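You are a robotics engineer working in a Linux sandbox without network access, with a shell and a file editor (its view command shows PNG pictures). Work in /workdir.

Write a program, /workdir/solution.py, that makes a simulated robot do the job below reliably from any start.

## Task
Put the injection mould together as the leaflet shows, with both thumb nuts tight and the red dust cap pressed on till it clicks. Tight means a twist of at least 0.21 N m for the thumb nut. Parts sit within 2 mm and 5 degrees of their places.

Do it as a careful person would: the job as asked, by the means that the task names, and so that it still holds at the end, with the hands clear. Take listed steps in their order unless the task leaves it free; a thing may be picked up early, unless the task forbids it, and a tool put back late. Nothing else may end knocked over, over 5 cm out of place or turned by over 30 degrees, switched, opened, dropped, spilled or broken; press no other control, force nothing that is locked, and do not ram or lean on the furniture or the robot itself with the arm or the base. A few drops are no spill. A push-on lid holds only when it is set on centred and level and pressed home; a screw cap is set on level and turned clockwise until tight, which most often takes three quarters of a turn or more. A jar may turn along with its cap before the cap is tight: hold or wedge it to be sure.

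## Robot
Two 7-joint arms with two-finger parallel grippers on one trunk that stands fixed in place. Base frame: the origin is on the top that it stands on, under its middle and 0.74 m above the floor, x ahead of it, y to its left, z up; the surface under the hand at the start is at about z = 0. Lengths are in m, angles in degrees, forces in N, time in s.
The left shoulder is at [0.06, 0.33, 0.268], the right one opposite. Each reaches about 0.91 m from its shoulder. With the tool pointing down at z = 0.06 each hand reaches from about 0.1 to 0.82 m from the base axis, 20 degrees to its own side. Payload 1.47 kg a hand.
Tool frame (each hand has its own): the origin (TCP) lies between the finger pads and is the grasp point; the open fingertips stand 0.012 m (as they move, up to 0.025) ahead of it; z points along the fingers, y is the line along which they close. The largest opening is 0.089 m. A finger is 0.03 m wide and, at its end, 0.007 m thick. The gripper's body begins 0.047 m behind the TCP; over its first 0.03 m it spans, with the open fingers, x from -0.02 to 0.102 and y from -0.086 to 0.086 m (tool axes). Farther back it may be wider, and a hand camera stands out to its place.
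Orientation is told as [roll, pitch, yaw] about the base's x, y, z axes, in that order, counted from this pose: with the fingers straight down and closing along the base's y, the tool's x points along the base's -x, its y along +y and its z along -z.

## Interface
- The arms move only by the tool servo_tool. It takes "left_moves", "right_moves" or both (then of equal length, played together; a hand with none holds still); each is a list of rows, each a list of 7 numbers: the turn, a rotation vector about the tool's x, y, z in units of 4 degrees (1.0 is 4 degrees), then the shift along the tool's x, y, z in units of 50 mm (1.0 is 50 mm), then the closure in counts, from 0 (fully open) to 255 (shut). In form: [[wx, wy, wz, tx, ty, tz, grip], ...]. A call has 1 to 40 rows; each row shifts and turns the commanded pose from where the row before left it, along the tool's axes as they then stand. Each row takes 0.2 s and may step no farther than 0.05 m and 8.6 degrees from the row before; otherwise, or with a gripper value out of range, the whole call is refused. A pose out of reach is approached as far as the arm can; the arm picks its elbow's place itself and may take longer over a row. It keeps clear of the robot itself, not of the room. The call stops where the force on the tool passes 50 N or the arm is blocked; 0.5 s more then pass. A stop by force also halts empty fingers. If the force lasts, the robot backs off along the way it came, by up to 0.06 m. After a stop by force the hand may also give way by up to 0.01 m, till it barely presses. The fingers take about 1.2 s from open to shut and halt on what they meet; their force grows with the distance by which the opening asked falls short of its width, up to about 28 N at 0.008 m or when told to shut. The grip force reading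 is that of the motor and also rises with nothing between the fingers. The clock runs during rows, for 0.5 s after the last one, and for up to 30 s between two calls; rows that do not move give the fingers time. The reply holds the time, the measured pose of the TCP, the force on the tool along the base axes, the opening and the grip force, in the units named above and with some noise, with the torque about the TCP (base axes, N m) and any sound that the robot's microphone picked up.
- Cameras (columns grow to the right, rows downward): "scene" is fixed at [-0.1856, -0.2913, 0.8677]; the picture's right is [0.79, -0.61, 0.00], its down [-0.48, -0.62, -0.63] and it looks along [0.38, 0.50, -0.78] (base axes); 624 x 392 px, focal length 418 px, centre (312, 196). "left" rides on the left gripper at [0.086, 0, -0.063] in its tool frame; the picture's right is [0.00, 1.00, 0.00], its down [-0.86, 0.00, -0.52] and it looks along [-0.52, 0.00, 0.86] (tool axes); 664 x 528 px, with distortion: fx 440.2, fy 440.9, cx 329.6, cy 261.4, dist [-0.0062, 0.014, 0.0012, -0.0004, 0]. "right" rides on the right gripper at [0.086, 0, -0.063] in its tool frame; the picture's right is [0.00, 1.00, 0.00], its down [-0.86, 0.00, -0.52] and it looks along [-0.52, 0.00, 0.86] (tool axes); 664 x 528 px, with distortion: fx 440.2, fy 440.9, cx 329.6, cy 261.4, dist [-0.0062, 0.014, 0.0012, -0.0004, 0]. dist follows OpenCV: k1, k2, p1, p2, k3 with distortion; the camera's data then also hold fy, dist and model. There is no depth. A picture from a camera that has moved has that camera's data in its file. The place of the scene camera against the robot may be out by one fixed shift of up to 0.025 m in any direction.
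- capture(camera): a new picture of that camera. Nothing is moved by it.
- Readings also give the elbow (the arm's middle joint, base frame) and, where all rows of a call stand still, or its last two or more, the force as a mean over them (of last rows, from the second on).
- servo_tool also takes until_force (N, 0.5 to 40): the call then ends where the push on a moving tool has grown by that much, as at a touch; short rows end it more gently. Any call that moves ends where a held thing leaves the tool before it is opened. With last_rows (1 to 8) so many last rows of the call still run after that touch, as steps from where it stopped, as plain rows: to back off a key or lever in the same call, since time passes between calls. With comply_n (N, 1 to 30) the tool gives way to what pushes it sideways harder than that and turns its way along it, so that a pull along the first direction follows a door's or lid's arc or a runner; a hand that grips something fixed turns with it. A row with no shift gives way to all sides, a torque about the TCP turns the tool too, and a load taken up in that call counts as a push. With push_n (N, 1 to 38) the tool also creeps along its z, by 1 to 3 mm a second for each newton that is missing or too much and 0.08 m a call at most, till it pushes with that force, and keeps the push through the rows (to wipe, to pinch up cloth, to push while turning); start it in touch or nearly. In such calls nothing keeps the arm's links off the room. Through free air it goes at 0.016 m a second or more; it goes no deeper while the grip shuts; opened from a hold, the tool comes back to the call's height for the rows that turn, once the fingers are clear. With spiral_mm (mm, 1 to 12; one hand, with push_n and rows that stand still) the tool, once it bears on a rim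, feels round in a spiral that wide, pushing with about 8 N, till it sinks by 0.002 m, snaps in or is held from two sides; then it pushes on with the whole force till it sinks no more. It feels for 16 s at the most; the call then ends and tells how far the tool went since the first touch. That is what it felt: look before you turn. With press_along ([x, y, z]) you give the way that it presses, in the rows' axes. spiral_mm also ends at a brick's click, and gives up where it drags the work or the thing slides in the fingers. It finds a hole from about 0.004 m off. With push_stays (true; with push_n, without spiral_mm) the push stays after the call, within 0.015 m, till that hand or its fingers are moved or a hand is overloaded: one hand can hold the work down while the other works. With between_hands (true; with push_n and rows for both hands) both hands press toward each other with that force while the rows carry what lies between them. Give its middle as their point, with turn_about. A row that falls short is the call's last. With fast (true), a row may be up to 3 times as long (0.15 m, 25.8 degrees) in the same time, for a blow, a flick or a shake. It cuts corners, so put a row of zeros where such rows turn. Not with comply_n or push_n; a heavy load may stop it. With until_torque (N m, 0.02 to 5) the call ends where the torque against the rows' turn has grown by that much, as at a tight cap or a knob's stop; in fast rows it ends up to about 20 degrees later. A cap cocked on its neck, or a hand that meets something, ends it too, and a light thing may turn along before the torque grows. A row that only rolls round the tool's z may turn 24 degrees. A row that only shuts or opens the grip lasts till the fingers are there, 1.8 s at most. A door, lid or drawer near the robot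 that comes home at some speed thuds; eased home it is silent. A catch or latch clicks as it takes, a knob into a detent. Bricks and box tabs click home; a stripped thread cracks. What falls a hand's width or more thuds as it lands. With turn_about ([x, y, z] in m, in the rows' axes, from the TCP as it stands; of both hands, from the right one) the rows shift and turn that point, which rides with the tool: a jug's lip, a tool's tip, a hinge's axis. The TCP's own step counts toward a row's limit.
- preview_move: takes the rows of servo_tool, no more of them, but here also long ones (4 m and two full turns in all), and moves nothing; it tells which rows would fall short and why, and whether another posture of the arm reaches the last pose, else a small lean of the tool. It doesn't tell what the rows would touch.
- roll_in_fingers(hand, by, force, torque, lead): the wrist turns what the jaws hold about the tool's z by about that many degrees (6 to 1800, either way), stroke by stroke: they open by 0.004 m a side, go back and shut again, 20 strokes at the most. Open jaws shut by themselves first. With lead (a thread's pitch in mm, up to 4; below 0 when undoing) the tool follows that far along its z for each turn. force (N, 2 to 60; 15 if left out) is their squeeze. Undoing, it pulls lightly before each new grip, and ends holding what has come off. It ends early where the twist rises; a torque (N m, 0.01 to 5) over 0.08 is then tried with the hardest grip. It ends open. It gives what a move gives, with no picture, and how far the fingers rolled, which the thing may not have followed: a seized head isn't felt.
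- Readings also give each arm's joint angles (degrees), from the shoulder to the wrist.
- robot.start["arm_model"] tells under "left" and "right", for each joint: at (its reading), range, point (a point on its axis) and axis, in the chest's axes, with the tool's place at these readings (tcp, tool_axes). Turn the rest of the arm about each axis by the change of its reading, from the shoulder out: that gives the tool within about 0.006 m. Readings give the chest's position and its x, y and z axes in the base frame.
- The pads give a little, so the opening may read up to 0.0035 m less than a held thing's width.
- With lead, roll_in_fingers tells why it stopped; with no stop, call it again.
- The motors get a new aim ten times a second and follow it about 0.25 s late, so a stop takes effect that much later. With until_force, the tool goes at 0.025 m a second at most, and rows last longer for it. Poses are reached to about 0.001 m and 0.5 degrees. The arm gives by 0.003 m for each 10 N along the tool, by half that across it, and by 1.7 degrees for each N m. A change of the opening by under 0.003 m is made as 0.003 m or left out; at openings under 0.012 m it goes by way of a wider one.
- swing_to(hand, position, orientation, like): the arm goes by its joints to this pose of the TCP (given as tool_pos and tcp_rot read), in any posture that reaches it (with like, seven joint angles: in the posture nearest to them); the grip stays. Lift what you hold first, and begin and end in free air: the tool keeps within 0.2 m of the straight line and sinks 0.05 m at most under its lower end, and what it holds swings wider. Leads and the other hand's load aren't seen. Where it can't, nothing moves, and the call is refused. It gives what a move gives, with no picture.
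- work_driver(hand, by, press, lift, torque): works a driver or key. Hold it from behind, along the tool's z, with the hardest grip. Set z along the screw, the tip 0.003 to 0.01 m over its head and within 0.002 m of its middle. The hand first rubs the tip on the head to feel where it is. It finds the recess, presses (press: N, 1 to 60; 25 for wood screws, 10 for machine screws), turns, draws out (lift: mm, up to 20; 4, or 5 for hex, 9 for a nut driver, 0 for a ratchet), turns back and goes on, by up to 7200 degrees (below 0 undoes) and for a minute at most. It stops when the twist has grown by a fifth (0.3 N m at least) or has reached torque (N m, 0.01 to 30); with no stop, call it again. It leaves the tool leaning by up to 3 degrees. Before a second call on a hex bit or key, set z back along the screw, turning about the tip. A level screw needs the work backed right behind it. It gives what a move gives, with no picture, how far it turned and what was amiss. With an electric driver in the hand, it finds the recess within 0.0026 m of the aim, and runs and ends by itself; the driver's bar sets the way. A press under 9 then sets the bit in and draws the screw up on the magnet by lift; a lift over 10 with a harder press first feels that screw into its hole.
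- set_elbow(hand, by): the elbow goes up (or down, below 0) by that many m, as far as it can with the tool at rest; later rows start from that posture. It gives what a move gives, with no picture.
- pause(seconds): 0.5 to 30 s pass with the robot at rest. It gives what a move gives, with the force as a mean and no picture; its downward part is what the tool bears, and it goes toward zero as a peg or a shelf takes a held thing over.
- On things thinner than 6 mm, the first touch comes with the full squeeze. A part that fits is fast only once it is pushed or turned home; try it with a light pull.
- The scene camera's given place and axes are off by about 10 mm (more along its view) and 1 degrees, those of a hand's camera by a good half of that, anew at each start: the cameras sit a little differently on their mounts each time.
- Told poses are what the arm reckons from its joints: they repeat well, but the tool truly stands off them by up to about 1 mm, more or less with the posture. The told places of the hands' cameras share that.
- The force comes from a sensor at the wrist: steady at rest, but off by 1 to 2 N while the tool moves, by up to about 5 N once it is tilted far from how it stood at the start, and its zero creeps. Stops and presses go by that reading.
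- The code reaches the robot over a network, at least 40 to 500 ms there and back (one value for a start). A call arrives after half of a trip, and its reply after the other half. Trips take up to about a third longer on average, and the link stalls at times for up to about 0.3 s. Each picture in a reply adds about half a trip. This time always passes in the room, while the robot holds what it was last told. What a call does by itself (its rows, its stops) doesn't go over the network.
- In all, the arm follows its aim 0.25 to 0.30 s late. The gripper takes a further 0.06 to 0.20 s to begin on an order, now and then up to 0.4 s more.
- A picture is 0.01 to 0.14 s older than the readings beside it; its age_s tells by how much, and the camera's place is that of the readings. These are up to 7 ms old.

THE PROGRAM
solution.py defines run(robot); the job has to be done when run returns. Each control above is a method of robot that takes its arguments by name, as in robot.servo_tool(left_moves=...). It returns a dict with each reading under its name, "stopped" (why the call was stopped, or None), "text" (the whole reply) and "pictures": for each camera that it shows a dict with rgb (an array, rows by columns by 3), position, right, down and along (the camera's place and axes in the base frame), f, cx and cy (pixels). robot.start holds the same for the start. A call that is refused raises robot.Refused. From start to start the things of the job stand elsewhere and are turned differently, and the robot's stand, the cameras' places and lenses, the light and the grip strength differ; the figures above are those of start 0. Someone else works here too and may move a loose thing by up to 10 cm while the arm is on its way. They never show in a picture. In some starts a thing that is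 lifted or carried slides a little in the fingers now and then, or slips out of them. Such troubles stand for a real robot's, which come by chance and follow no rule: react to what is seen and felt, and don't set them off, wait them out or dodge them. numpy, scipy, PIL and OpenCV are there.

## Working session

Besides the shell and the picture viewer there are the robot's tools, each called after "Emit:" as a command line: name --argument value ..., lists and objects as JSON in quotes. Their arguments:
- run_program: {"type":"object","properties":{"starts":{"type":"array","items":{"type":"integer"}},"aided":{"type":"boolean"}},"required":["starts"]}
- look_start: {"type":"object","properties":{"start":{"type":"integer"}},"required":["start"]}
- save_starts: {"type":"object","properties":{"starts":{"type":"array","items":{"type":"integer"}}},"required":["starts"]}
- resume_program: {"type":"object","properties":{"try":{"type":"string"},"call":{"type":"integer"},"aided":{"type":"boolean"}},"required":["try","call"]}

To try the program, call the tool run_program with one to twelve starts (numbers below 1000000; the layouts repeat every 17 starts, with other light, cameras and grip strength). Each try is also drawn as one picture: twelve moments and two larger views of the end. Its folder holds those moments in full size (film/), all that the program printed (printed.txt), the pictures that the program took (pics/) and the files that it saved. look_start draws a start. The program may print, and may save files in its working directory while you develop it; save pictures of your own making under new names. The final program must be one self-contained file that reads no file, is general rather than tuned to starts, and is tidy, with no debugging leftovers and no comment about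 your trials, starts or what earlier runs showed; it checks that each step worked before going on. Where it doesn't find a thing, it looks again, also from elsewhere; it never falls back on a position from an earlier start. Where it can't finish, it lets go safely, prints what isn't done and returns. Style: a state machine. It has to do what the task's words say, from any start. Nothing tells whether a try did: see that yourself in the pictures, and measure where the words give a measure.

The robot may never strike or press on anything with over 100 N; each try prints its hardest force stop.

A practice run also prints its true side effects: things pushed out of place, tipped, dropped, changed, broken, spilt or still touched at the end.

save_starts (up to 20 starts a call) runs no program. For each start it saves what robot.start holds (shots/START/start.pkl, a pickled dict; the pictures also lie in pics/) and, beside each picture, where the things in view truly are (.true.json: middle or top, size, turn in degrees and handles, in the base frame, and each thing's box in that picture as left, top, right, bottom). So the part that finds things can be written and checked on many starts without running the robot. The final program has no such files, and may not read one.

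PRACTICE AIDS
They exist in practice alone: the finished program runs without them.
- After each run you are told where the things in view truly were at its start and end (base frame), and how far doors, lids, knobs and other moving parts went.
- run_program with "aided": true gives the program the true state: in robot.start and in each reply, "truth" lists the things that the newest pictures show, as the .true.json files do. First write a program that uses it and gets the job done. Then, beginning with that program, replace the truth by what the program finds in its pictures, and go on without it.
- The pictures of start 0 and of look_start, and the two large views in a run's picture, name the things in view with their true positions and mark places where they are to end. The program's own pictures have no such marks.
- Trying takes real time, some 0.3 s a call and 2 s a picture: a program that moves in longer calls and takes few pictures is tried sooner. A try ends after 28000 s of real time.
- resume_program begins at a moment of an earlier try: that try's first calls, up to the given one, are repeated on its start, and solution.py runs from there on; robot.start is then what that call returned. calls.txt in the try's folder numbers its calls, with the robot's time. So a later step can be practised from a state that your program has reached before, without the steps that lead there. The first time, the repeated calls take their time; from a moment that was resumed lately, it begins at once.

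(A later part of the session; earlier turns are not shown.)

```bash
cd /workdir && ls && wc -l src/*.py && cat src/h_plan.py
```

```text
__pycache__
asm0.py
asm1.py
build.sh
collect.py
core.py
dev.py
dig.sh
drop.py
drop2.py
ds.py
e1.py
ed.py
exp.py
expA.py
gather.py
mk.sh
mkres.py
mont.py
old
pics
runs
shots
show.py
shp.py
solution.py
src
start0
t1.py
t10.py
t11.py
t12.py
t13.py
t14.py
t15.py
t16.py
t17.py
t18.py
t19.py
t2.py
t20.py
t21.py
t22.py
t23.py
t24.py
t25.py
t26.py
t27.py
t28.py
t3.py
t30.py
t31.py
t32.py
t33.py
t34.py
t35.py
t36.py
t37.py
t38.py
t38b.py
t39.py
t4.py
t40.py
t41.py
t42.py
t43.py
t44.py
t45.py
t46.py
t47.py
t48.py
t49.py
t5.py
t50.py
t6.py
t7.py
t8.py
t9.py
tail.py
tmp
vd.py
vis0.py
   18 src/_head.py
  187 src/a_kin.py
  183 src/b_room.py
   90 src/c_arm.py
  113 src/d_view.py
  142 src/e_shape.py
  158 src/f_search.py
  166 src/g_bench.py
  194 src/h_plan.py
  438 src/i_job.py
 1689 total
# --------------------------------------------------------------------------
# Choosing grasps and placements
# --------------------------------------------------------------------------
HANDS = ("left", "right")
CROSSWISE = np.radians([90, -90])
LEANS = np.radians([0, 12, -12, 20, -20, 26, 32, -28, -58, -64])
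SPARE_WIDTH = 0.013
TIP_ROOM = 1.2 * MM
DETOUR_COST = 3.0


def turns_needed(tilt):
    """How many times a thing at some tilt has to be picked up and turned to make it stand upright."""
    return np.searchsorted(np.radians([40, 150]), tilt)


@dataclass(eq=False)
class Hold:
    """How a part is held: its pose in the tool's frame, the width between the jaws, the tool's lean
    for putting it down, and its seat, or None if it has to be put on the bench first."""
    kind: Kind
    pose: Pose
    width: float
    lean: float
    seat: Seat

    @property
    def tilt(self):
        """The part's tilt when it is put down."""
        return (Pose(R=tool_axes(0.0, self.lean)) @ self.pose).tilt

    @property
    def balls(self):
        points = self.pose.outward(self.kind.hull[::len(self.kind.hull) // 40])
        return np.column_stack([points, np.full(len(points), 2 * MM)])


@dataclass(eq=False)
class Reach:
    """A tool pose for a hand, with the posture in free air from which it is reached, and how awkward it is."""
    hand: str
    tool: Pose
    posture: np.ndarray
    cost: float


def choose_hold(kind, pose, axes, level, seat, turn, aside):
    """The hold with given tool axes whose pads cover the part best while the fingertips stay clear of
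    the level that it rests on, and of its seat or the bench once the tool has leaned by a further turn.
    The part may be asked to sit aside from the middle of the pads."""
    width, low, high = kind.grips[-1] if seat else max(kind.grips)
    in_tool = axes.T @ pose.R
    if abs(in_tool[1, 2]) > 0.5:
        width = kind.height
    reach, lean = tip_reach(width), np.arctan2(-axes[2, 0], -axes[2, 2]) + turn
    end_axes = tool_axes(0.0, lean)
    feet = square(0.05, MM).reshape(-1, 3)[:, (0, 2, 1)] + (0, -in_tool[1] @ kind.middle, reach)
    x, _, z = (feet[:, None] + np.linspace(low, high, 9)[:, None] * in_tool[:, 2]).T
    depth = np.minimum.reduce([PAD_HALF_WIDTH - np.abs(x), reach - z, z - reach + PAD_LENGTH])
    cover = np.clip(depth, 0, 8 * MM).mean(0) - (2.0 if aside else 0.02) * np.abs(x.mean(0) - aside)
    corners = np.array([(PAD_HALF_WIDTH, 0, reach), (-PAD_HALF_WIDTH, 0, reach)]) - feet[:, None]
    end_level = kind.lowest(Pose(R=end_axes @ in_tool)) + (seat.tip if seat else TIP_ROOM)
    cover[(corners @ axes[2]).min(1) < level + TIP_ROOM - pose.p[2] - 1e-6] = 0
    cover[(corners @ end_axes[2]).min(1) < end_level - 1e-6] = 0
    return Hold(kind, Pose(feet[cover.argmax()], in_tool), width, lean, seat) if cover.max() > 0 else None


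def manoeuvres(kind, pose, seat):
    """What can be done with a thing, each as the tool's headings and lean, the seat or None for the
    bench, the turn on the way there, and how far aside the thing is to sit on the pads."""
    axis = pose.R[:, 2]
    is_lying = abs(axis[2]) < 0.95
    along = np.arctan2(axis[1], axis[0])
    if is_lying:
        groups = [[along], [along + np.pi]]
    else:
        groups = [HEADINGS if kind.is_round else pose.heading + CROSSWISE]
    for headings, lean in product(groups, LEANS):
        if is_lying:
            turns = [np.sign(np.cos(headings[0] - along)) * (kind.sway - pose.tilt)]
        else:
            turns = CROSSWISE if axis[2] < 0 else []
        options = [(None, turn, 0.0) for turn in [*turns, 0.0]] + [(seat, 0.0, 0.0)] * bool(axis[2] > 0.95)
        yield from ((headings, lean, *option) for option in options
                    if LEANS.min() - 0.02 < lean + option[1] < LEANS.max() + 0.02)
    if abs(axis[2]) < 0.1:
        groups += [[along + side] for side in CROSSWISE]
    for headings, aside in product(groups, (0.0, 0.011, -0.011)):
        yield headings, 0.0, None, 0.0, aside


def ways_to_hold(thing, level, seat):
    """Holds that bring a thing into its seat or to a better place, each with the tool poses that give it."""
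    kind = thing.kind
    ends = 2 if kind in EITHER_END_UP and turns_needed(thing.pose.tilt) else 1
    for pose in [thing.pose, kind.end_for_end(thing.pose)][:ends]:
        for headings, lean, *options in manoeuvres(kind, pose, seat):
            axes = tool_axes(headings, lean)
            hold = choose_hold(kind, pose, axes[0], level, *options)
            if hold:
                yield hold, [Pose(pose.p - R @ hold.pose.p, R) for R in axes]


class Planner:
    def __init__(self, bench):
        self.bench = bench
        self.failed = []

    def reach(self, hand, poses, cost=0.0, start=None):
        """The way to the last of some tool poses from the first, in free air; None if there is none."""
        posture, strain = best_posture(hand, poses, PARKED[OTHER[hand]], self.bench.backdrop, start)
        tool = poses[-1]
        cost += strain + 0.3 * np.linalg.norm(tool.p - SHOULDER[hand]) + 2 * sum(
            other.hand == hand and np.linalg.norm(other.tool.p - tool.p) < 0.03
            and np.trace(other.tool.R.T @ tool.R) > 2.6 for other in self.failed)
        return Reach(hand, tool, posture, cost) if np.isfinite(cost) else None

    def cheapest(self, options, start=None):
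        """The best reach, with its tag, out of options (cost so far, hand, tool poses, tag)."""
        best = None, None
        for cost, hand, poses, tag in sorted(options, key=lambda option: option[0]):
            if not np.isfinite(cost) or best[0] and cost + 0.2 > best[0].cost:
                break
            reach = self.reach(hand, poses, cost, start)
            if reach and (not best[0] or reach.cost < best[0].cost):
                best = reach, tag
        return best

    def crowding(self, tool, opening, solids, own=()):
        """A cost for how near the gripper comes to solids, and its body to the bench and the part itself."""
        balls = gripper_balls(opening)
        centres, radii, body = tool.outward(balls[:, :3]), balls[:, 3], slice(-len(BODY_BALLS), None)
        gaps = np.array([*(gap_to([solid], centres, radii) for solid in solids
                           if np.linalg.norm(solid.pose.p - tool.p) < 0.35),
                         gap_to([self.bench.backdrop], centres, radii) - 4 * MM,
                         gap_to(own, centres[body], radii[body]), (centres[body, 2] - radii[body]).min()])
        return 150 * np.maximum(6 * MM - gaps, 0).sum() if gaps.min() > -2 * MM else np.inf

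    def pick_ups(self, thing, hold, tools, cost=0.0):
        """For each hand that can, the best way to one of some tool poses round a thing."""
        opening, solids = hold.width + SPARE_WIDTH, self.bench.solids(thing)
        ways = [(cost + self.crowding(tool, opening, solids, thing.solids),
                 [at_travel_height(tool @ Pose(-0.04 * UP), gripper_balls(opening)), tool]) for tool in tools]
        reaches = (self.cheapest((cost, hand, poses, None) for cost, poses in ways)[0] for hand in HANDS)
        return [reach for reach in reaches if reach]

    def can_be_righted(self, thing):
        """Whether a thing on the bench stands upright or can be brought a turn nearer to that."""
        needed = turns_needed(thing.pose.tilt)
        return not needed or any(self.pick_ups(thing, hold, tools) for hold, tools in ways_to_hold(thing, 0.0, None)
                                 if turns_needed(hold.tilt) < needed)

    def placement(self, hand, hold, start):
        """The best way for a hand, from a posture, to bring what it holds to its seat or a free spot."""
        bench, kind, solids = self.bench, hold.kind, self.bench.solids()
        spots = [hold.seat.pose(bench.base, hold.seat.rest).p] if hold.seat else bench.free_spots()[:40:4]
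        headings = CROSSWISE if hold.seat and not kind.is_round else HEADINGS[::1 if hold.seat else 2]
        for spot in spots:
            options = []
            for heading in headings:
                axes = tool_axes(bench.base.heading + heading, hold.lean)
                part = kind.resting(axes @ hold.pose.R, spot)
                if hold.seat or gap_to(solids + [bench.backdrop], part.outward(kind.hull), 0.0) > 0.01:
                    tool = part @ hold.pose.inverse()
                    over = at_travel_height(tool, np.concatenate([gripper_balls(hold.width), hold.balls]))
                    cost = self.crowding(tool, hold.width + SPARE_WIDTH, solids, kind.solids(part))
                    options.append((cost + 0.1 * abs(np.cos(heading)), hand, [over, tool], part))
            best, part = self.cheapest(options, start)
            while best and not self.can_be_righted(Thing(kind, part)):
                options = [option for option in options if option[-1] is not part]
                best, part = self.cheapest(options, start)
            if best:
                return best
        return None

    def grasp(self, things, seat):
        """The best way to pick up one of some things and get it toward a seat: reach, thing and hold."""
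        options = []
        for thing in things:
            for hold, tools in ways_to_hold(thing, self.bench.level_under(thing), seat):
                detours = 0 if hold.seat else 1 + 2 * turns_needed(hold.tilt)
                lean = np.arccos(min(-tools[0].R[2, 2], 1))
                options.append((DETOUR_COST * detours + lean / np.radians(25), thing, hold, tools))
        best = None, None
        for cost, thing, hold, tools in sorted(options, key=lambda option: option[0]):
            if best[0] and cost + 0.6 > best[0].cost:
                break
            for reach in self.pick_ups(thing, hold, tools, cost):
                placement = self.placement(reach.hand, hold, reach.posture)
                if placement:
                    reach.cost += 0.5 * placement.cost
                    if not best[0] or reach.cost < best[0].cost:
                        best = reach, thing, hold
        return best if best[0] else None
```

```bash
cd /workdir && cat src/i_job.py
```

```text
# --------------------------------------------------------------------------
# The state machine
# --------------------------------------------------------------------------
MOST_SETBACKS = 24
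TOUCH = 8.0
NUT_TORQUE, NUT_PITCH = 0.3, 1.25
CAP_FORCES = (14.0, 24.0, 34.0)


class State(Enum):
    CHOOSE = auto()
    SURVEY = auto()
    CALIBRATE = auto()
    TAKE_STOCK = auto()
    SEARCH = auto()
    APPROACH = auto()
    GRASP = auto()
    CARRY = auto()
    INSERT = auto()
    SET_DOWN = auto()
    VERIFY = auto()
    TIGHTEN = auto()
    PRESS = auto()
    INSPECT = auto()
    RECOVER = auto()
    FINISH = auto()
    DONE = auto()


def station(point, heading):
    return Pose(point, tool_axes(np.radians(heading)))


def sweep_along():
    """Stations from which each hand sees its side of the bench, looking one way and then the other."""
    return [((hand,), station((0.33, side * y, 0.28), side * heading))
            for hand, side in zip(HANDS, (1, -1))
            for y, heading in ((0.6, 90), (0.36, 90), (0.12, 90), (-0.05, -90), (0.2, -90), (0.45, -90))]


def sweep_across(middle):
    """Stations from which each hand sees its side of the bench from the back and from the front."""
    return [((hand,), station((x, middle + side * y, 0.22), heading))
            for hand, side in zip(HANDS, (1, -1)) for x, heading, ys in ((0.3, 0, (1, 2, 3)), (0.34, 180, (3, 2, 1)))
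            for y in 0.18 * np.array(ys) - 0.1]


def stations_round(point, height, headings):
    """Stations from which a hand's camera has a point near the middle of its picture."""
    return [(HANDS, station(lifted(point + (0.5 * height - 0.055) * spin(2, np.radians(heading))[:, 0], height),
                            heading)) for heading in headings]


class Job:
    """Each state is the method of the same name, which returns the next state."""

    def __init__(self, robot):
        self.robot = robot
        self.heard = []
        self.arms = {hand: Arm(robot, hand, self.heard) for hand in HANDS}
        self.arm = self.arms["left"]
        self.bench = Bench()
        self.planner = Planner(self.bench)
        self.seats = leaflet_order()
        self.seat = self.thing = self.reach = self.hold = None
        self.is_holding = False
        self.views, self.searches = [], []
        self.setbacks = Counter()
        self.begun, self.searched_for, self.inspected = set(), set(), set()

    def run(self):
        state = State.CHOOSE
        while state is not State.DONE:
            try:
                state = getattr(self, state.name.lower())()
            except (Setback, self.robot.Refused) as trouble:
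                print(f"{state.name.lower()}: {trouble}")
                self.setbacks[self.seat] += 1
                if state is State.FINISH:
                    break
                state = State.RECOVER if self.setbacks[self.seat] <= MOST_SETBACKS else State.FINISH
        undone = [seat.kind.name for seat in self.seats if not self.bench.is_home(seat)]
        print(f"Not done: {', '.join(undone)}." if undone else "The mould is assembled.")

    # Steps that several states share

    def load(self):
        return self.hold.balls if self.is_holding else np.zeros((0, 4))

    def move(self, *goals, **options):
        if not self.arm.move(*goals, **options):
            raise Setback(self.arm.stopped)

    def rise(self):
        arm = self.arm
        over = at_travel_height(arm.aim, np.concatenate([gripper_balls(arm.opening), self.load()]))
        if over.p[2] > arm.aim.p[2] + 2 * MM:
            self.move(over)

    def travel(self, hand, posture):
        """Swing a hand to a posture, with the other one out of the way."""
        other = self.arms[OTHER[hand]]
        self.rise()
        for arm, goal in ((other, PARKED[other.hand]), (self.arms[hand], posture)):
            if goal is not PARKED[arm.hand] or np.abs(arm.q - goal).max() > 0.3:
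                self.arm = arm
                path = plan_swing(arm.hand, arm.q, goal, self.arms[OTHER[arm.hand]].q, self.bench.backdrop, self.load())
                if path is None or not all(arm.swing(q) for q in path):
                    raise Setback("no clear way" if path is None else arm.stopped)
        self.arm = self.arms[hand]

    def go_over(self, reach, depth=0.0):
        """Swing to the start of a reach and make sure that the arm can follow it down and back."""
        self.planner.failed.append(reach)
        self.travel(reach.hand, reach.posture)
        low = reach.tool.raised(-depth)
        if not self.arm.can_follow(low, low.raised(self.arm.aim.p[2] - low.p[2])):
            raise Setback("the arm cannot follow the way down")
        self.planner.failed.remove(reach)

    def look_from(self, stations):
        """Views from those stations (hands, tool pose) that one of their hands can reach."""
        views = []
        for hands, tool in stations:
            cost = self.planner.crowding(tool, FULL_OPENING, ())
            reach = self.planner.cheapest((cost + 0.15 * (hand != self.arm.hand), hand, [tool], None)
                                          for hand in hands)[0]
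            if reach:
                try:
                    self.travel(reach.hand, reach.posture)
                except self.robot.Refused:
                    continue
                if self.arm.opening < 0.08:
                    self.arm.grip(FULL_OPENING)
                views.append(self.arm.look())
        return views

    def plan_search(self, near=None):
        """Line up rounds of stations: round a point, then over the whole bench."""
        self.views = []
        self.searches = [sweep_along(), sweep_across(self.bench.base.p[1])]
        if near is not None:
            self.searches.insert(0, stations_round(near, 0.22, (90, 0, -90, 180)))

    def check_hold(self):
        if not -4 * MM < self.arm.opening - self.hold.width < 2.5 * MM:
            self.let_go()
            self.plan_search(self.arm.pose.p)
            raise Setback(f"the {self.hold.kind.name} is not in the fingers")

    def held_pose(self):
        return self.arm.pose @ self.hold.pose

    def let_go(self):
        self.arm.grip(max(self.arm.opening, self.hold.width) + SPARE_WIDTH)
        self.is_holding = False

    # The states

    def choose(self):
        """Decide what comes next in the leaflet's order."""
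        bench = self.bench
        if bench.base is None:
            return State.SURVEY
        if any(arm.base is None for arm in self.arms.values()):
            return State.CALIBRATE
        self.seat = seat = next((seat for seat in self.seats if not bench.is_home(seat)), None)
        if self.searches and any(bench.missing(kind) for kind in SLABS + ROUND_PARTS):
            return State.SEARCH
        if (seat is None or seat.kind is PLATE) and not self.inspected.issuperset(bench.fitted):
            return State.INSPECT
        if seat is None:
            return State.FINISH
        if seat in bench.fitted:
            return State.TIGHTEN if seat.kind is NUT else State.PRESS
        things = [thing for thing in bench.loose if thing.kind is seat.kind]
        if not things and seat not in self.searched_for:
            self.searched_for.add(seat)
            self.plan_search()
            return State.SEARCH
        place = seat.pose(bench.base, 0).p
        in_the_way = [thing for thing in things if np.linalg.norm((thing.middle - place)[:2]) < 0.025]
        plan = self.planner.grasp(in_the_way or things, seat)
        if plan is None:
            print(f"No {seat.kind.name} is {'within reach' if things else 'to be found'}.")
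            return State.FINISH
        self.reach, self.thing, self.hold = plan
        return State.APPROACH

    def survey(self):
        """Look over the bench and find the mould's base."""
        self.travel("right", PARKED["right"])
        for stations in (sweep_along(), sweep_across(0.0)):
            self.views += self.look_from(stations)
            for arm in self.arms.values():
                tones = [view.usual_tone() for view in self.views if view.arm is arm]
                if not tones:
                    raise Setback(f"the {arm.hand} hand reaches no place to look from")
                arm.bench_tone = np.median(tones, axis=0)
            self.bench.find_base(self.views)
            if self.bench.base is not None:
                return State.CALIBRATE
        print("The mould's base is not to be found.")
        return State.FINISH

    def calibrate(self):
        """Find how each camera sits on its hand from pictures of the base."""
        base = self.bench.base
        for arm in (self.arm, self.arms[OTHER[self.arm.hand]]):
            self.views += self.look_from(
                ((arm.hand,), station(base.outward((0, y, z)), heading)) for y, z, heading in (
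                    (0.05, 0.15, 90), (0.12, 0.24, 90), (0, 0.15, 0), (-0.05, 0.15, -90), (-0.12, 0.24, -90),
                    (0, 0.15, 180)))
            views = [view for view in self.views if view.arm is arm and support(BASE, base, view)[1, 0] > 0.6
                     and np.linalg.norm(view.camera.p - base.p) < 0.45]
            sights = [(view, pose) for view in views for pose, score in [sight_base(base, view)]
                      if score > least_evidence(BASE)]
            mount, found, miss = find_mount(*zip(*sights)) if len(sights) >= 3 else (None, None, np.inf)
            if miss > 1.0:
                self.bench.base, self.views = None, []
                raise Setback(f"the {arm.hand} camera's pictures of the base do not agree")
            arm.mount, arm.base = mount, found
            self.bench.base = found
        return State.TAKE_STOCK

    def take_stock(self):
        """Find the parts in the pictures taken so far."""
        for view in self.views:
            view.mount_camera()
        for kind in SLABS:
            self.bench.find_standing(kind, self.views)
        self.bench.map_edges(self.views)
        for kind in ROUND_PARTS:
            self.bench.find_standing(kind, self.views)
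        self.searches = [sweep_across(self.bench.base.p[1])]
        return State.CHOOSE

    def search(self):
        """Look for whatever is missing from the next round of stations."""
        bench = self.bench
        self.views += self.look_from(self.searches.pop(0))
        bench.map_edges(self.views)
        bench.forget_gone(bench.loose, self.views, 0.7)
        for seat in self.seats:
            if seat in self.begun and seat not in bench.fitted and bench.missing(seat.kind):
                bench.find_in_seat(seat, self.views)
        for kind in SLABS + ROUND_PARTS:
            if bench.missing(kind):
                bench.find_anywhere(kind, self.views)
        return State.CHOOSE

    def approach(self):
        """Hover over the chosen part and make sure that it and its neighbours are where they were."""
        bench, thing, before = self.bench, self.thing, Thing(self.thing.kind, self.thing.pose)
        self.go_over(self.reach)
        self.arm.grip(self.hold.width + SPARE_WIDTH)
        view = self.arm.look()
        near = [other for other in bench.loose if np.linalg.norm(other.middle - thing.middle) < 0.17]
        bench.refresh(thing, view)
        bench.forget_gone([other for other in near if other is not thing], [view], 0.7)
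        for other in near:
            if other not in bench.loose:
                self.plan_search(other.middle)
                self.views.append(view)
                raise Setback(f"the {other.kind.name} is no longer where it was")
        change = thing.pose @ before.pose.inverse()
        if np.linalg.norm(thing.middle - before.middle) > 6 * MM or np.trace(change.R) < 2.96:
            raise Setback(f"the {thing.kind.name} has shifted")
        self.reach.tool = change @ self.reach.tool
        return State.GRASP

    def grasp(self):
        """Go down round the part, shut the fingers and see how it sits between them."""
        arm, hold, tool = self.arm, self.hold, self.reach.tool
        self.bench.forget(self.thing)
        if not arm.move(tool, until_force=TOUCH) and np.linalg.norm(arm.pose.p - tool.p) > 3 * MM:
            self.planner.failed.append(self.reach)
            self.plan_search(tool.p)
            raise Setback(f"something is in the way of the {hold.kind.name}")
        arm.grip(0.0)
        view = arm.look()
        self.check_hold()
        self.is_holding = True
        self.begun.add(self.seat)
        expected = tool @ hold.pose
        pose, score = settle(hold.kind, expected, [view], self.bench.solids(), 2 * MM)
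        hold.pose = arm.pose.inverse() @ (pose if score > 0.25 else expected)
        return State.CARRY

    def carry(self):
        """Bring the part just over its seat or a free spot, and see whether it has slid in the fingers."""
        arm, hold = self.arm, self.hold
        self.reach = self.planner.placement(arm.hand, hold, arm.q)
        if self.reach is None:
            hold.seat = None
            self.rise()
            raise Setback(f"no way to put the {hold.kind.name} down")
        self.go_over(self.reach, 4 * MM)
        self.check_hold()
        sunk = hold.seat.entry - hold.seat.rest if hold.seat else 0.0
        arm.move(self.reach.tool.raised(sunk + 0.015), until_force=TOUCH)
        view = arm.look()
        self.check_hold()
        pose, score = gauge_height(hold.kind, self.held_pose(), [view], self.bench.solids(), 0.014, 0.003)
        if score > 0.3:
            hold.pose = arm.pose.inverse() @ pose
        return State.INSERT if hold.seat else State.SET_DOWN

    def insert(self):
        """Lower the part into its seat, feeling for the way in if it bears on a rim."""
        arm, hold, seat = self.arm, self.hold, self.hold.seat
        part = self.reach.tool @ hold.pose
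        twist = 0.0 if hold.kind.is_round else wrap(arm.base.heading - part.heading, np.pi)
        over = Pose(seat.pose(arm.base, seat.entry + 4 * MM).p, spin(2, twist) @ part.R) @ hold.pose.inverse()
        self.heard.clear()
        arm.move(over, over.raised(seat.rest - seat.entry - 8 * MM), step=3 * MM, until_force=TOUCH)
        for feels_left in (2, 1, 0):
            self.check_hold()
            if self.held_pose().p[2] < seat.rest + SEATED_WITHIN:
                self.let_go()
                return State.VERIFY
            if feels_left:
                arm.move(arm.aim, rest=8, push_n=10, spiral_mm=3, press_along=(-arm.aim.R[2]).tolist())
        self.planner.failed.append(self.reach)
        raise Setback(f"the {hold.kind.name} does not go in")

    def set_down(self):
        """Put the part on the bench, to take it again in a better way."""
        arm, kind = self.arm, self.hold.kind
        arm.move(arm.aim.raised(-kind.lowest(self.held_pose()) - 4 * MM), step=2 * MM, until_force=3.0)
        self.check_hold()
        self.plan_search(self.held_pose().outward(kind.middle))
        self.let_go()
        self.setbacks[self.seat] += 1
        return State.RECOVER if self.setbacks[self.seat] <= MOST_SETBACKS else State.FINISH

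    def verify(self):
        """Draw the open hand back and see the part in its seat."""
        seat = self.seat
        self.move(self.reach.tool.raised(seat.entry - seat.rest + 0.03))
        view = self.arm.look()
        self.bench.find_in_seat(seat, [view])
        if seat not in self.bench.fitted:
            self.plan_search(seat.pose(self.bench.base, 0).p)
            raise Setback(f"the {seat.kind.name} is not in its seat")
        return State.CHOOSE

    def reach_seated(self, tip_height, opening):
        """Bring the hand with the most room to turn over the current seat, upright and ready to put its
        fingertips at a height."""
        point = self.seat.pose(self.bench.base, tip_height + tip_reach(opening)).p
        tools = [Pose(point, tool_axes(heading)) for heading in HEADINGS[::3]]
        options = []
        for hand in HANDS:
            reaches = [self.planner.reach(hand, [at_travel_height(tool, gripper_balls(opening)), tool])
                       for tool in tools]
            costs = [reach.cost if reach else 10.0 for reach in reaches]
            options.append((np.mean(costs) + 0.15 * (hand != self.arm.hand), reaches[np.argmin(costs)]))
        reach = min(options, key=lambda option: option[0])[1]
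        if reach is None:
            raise Setback(f"no hand reaches the {self.seat.kind.name}")
        self.go_over(reach)
        self.arm.grip(opening)
        return reach.tool.shifted(self.arm.base.p - self.bench.base.p)

    def tighten(self):
        """Turn a nut down its stud till it takes the torque, and see that it then lies on the plate."""
        seat, nut = self.seat, self.bench.fitted[self.seat]
        width, head, _ = NUT.grips[-1]
        is_tight = False
        for _ in range(8):
            tool = self.reach_seated(seat.home + head, width + SPARE_WIDTH)
            self.move(tool.raised(0.035))
            pose, score = gauge_height(NUT, seat.pose(self.arm.base, seat.home), [self.arm.look()],
                                       self.bench.solids(nut), 3 * MM, seat.entry - seat.home)
            if score < least_evidence(NUT):
                self.bench.forget(nut)
                self.plan_search(tool.p)
                raise Setback("the nut is not on its stud")
            gap = max(pose.p[2] - seat.home, 0)
            if is_tight and gap < SEATED_WITHIN:
                self.bench.seat_part(seat, seat.home)
                return State.CHOOSE
            self.move(tool.raised(gap), until_force=TOUCH)
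            self.arm.roll(by=1800, force=20, torque=NUT_TORQUE, lead=NUT_PITCH)
            is_tight = "rose to the torque" in self.arm.text
        raise Setback("the nut does not get tight")

    def press(self):
        """Press on the cap with shut fingers, harder each time, till it has clicked."""
        seat = self.seat
        tool = self.reach_seated(seat.home + CAP.height, 0.0)
        self.move(tool.raised(0.008), until_force=TOUCH)
        for force in CAP_FORCES:
            self.arm.move(tool.raised(-0.015), step=1.5 * MM, until_force=force)
            self.arm.wait()
            if any("snap" in sound for sound in self.heard):
                self.bench.seat_part(seat, seat.home)
                return State.CHOOSE
        self.bench.forget(self.bench.fitted[seat])
        self.plan_search(tool.p)
        raise Setback("the cap does not click")

    def inspect(self):
        """See from both ends that what has been fitted is still in place, before covering or leaving it."""
        bench = self.bench
        views = self.look_from(stations_round(bench.base.p, 0.18, (90, -90)))
        seats = [seat for seat in bench.fitted if seat not in self.inspected]
        bench.forget_gone([bench.fitted[seat] for seat in seats], views, 0.35)
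        for seat in seats:
            if seat not in bench.fitted:
                self.plan_search(bench.base.p)
                raise Setback(f"the {seat.kind.name} is no longer in its seat")
        self.inspected.update(seats)
        return State.CHOOSE

    def recover(self):
        """Get the hand clear after a setback, and go on with what it still holds."""
        self.arm.wait()
        if self.is_holding:
            self.check_hold()
            if self.setbacks[self.seat] % 4 == 0:
                self.hold.seat = None
            return State.CARRY
        self.rise()
        return State.CHOOSE

    def finish(self):
        """Put down what is still held, and take both hands away."""
        if self.is_holding:
            self.arm.move(self.arm.aim.raised(-self.hold.kind.lowest(self.held_pose()) - 4 * MM), until_force=3.0)
            self.let_go()
        self.travel(self.arm.hand, PARKED[self.arm.hand])
        return State.DONE


def run(robot):
    Job(robot).run()
```

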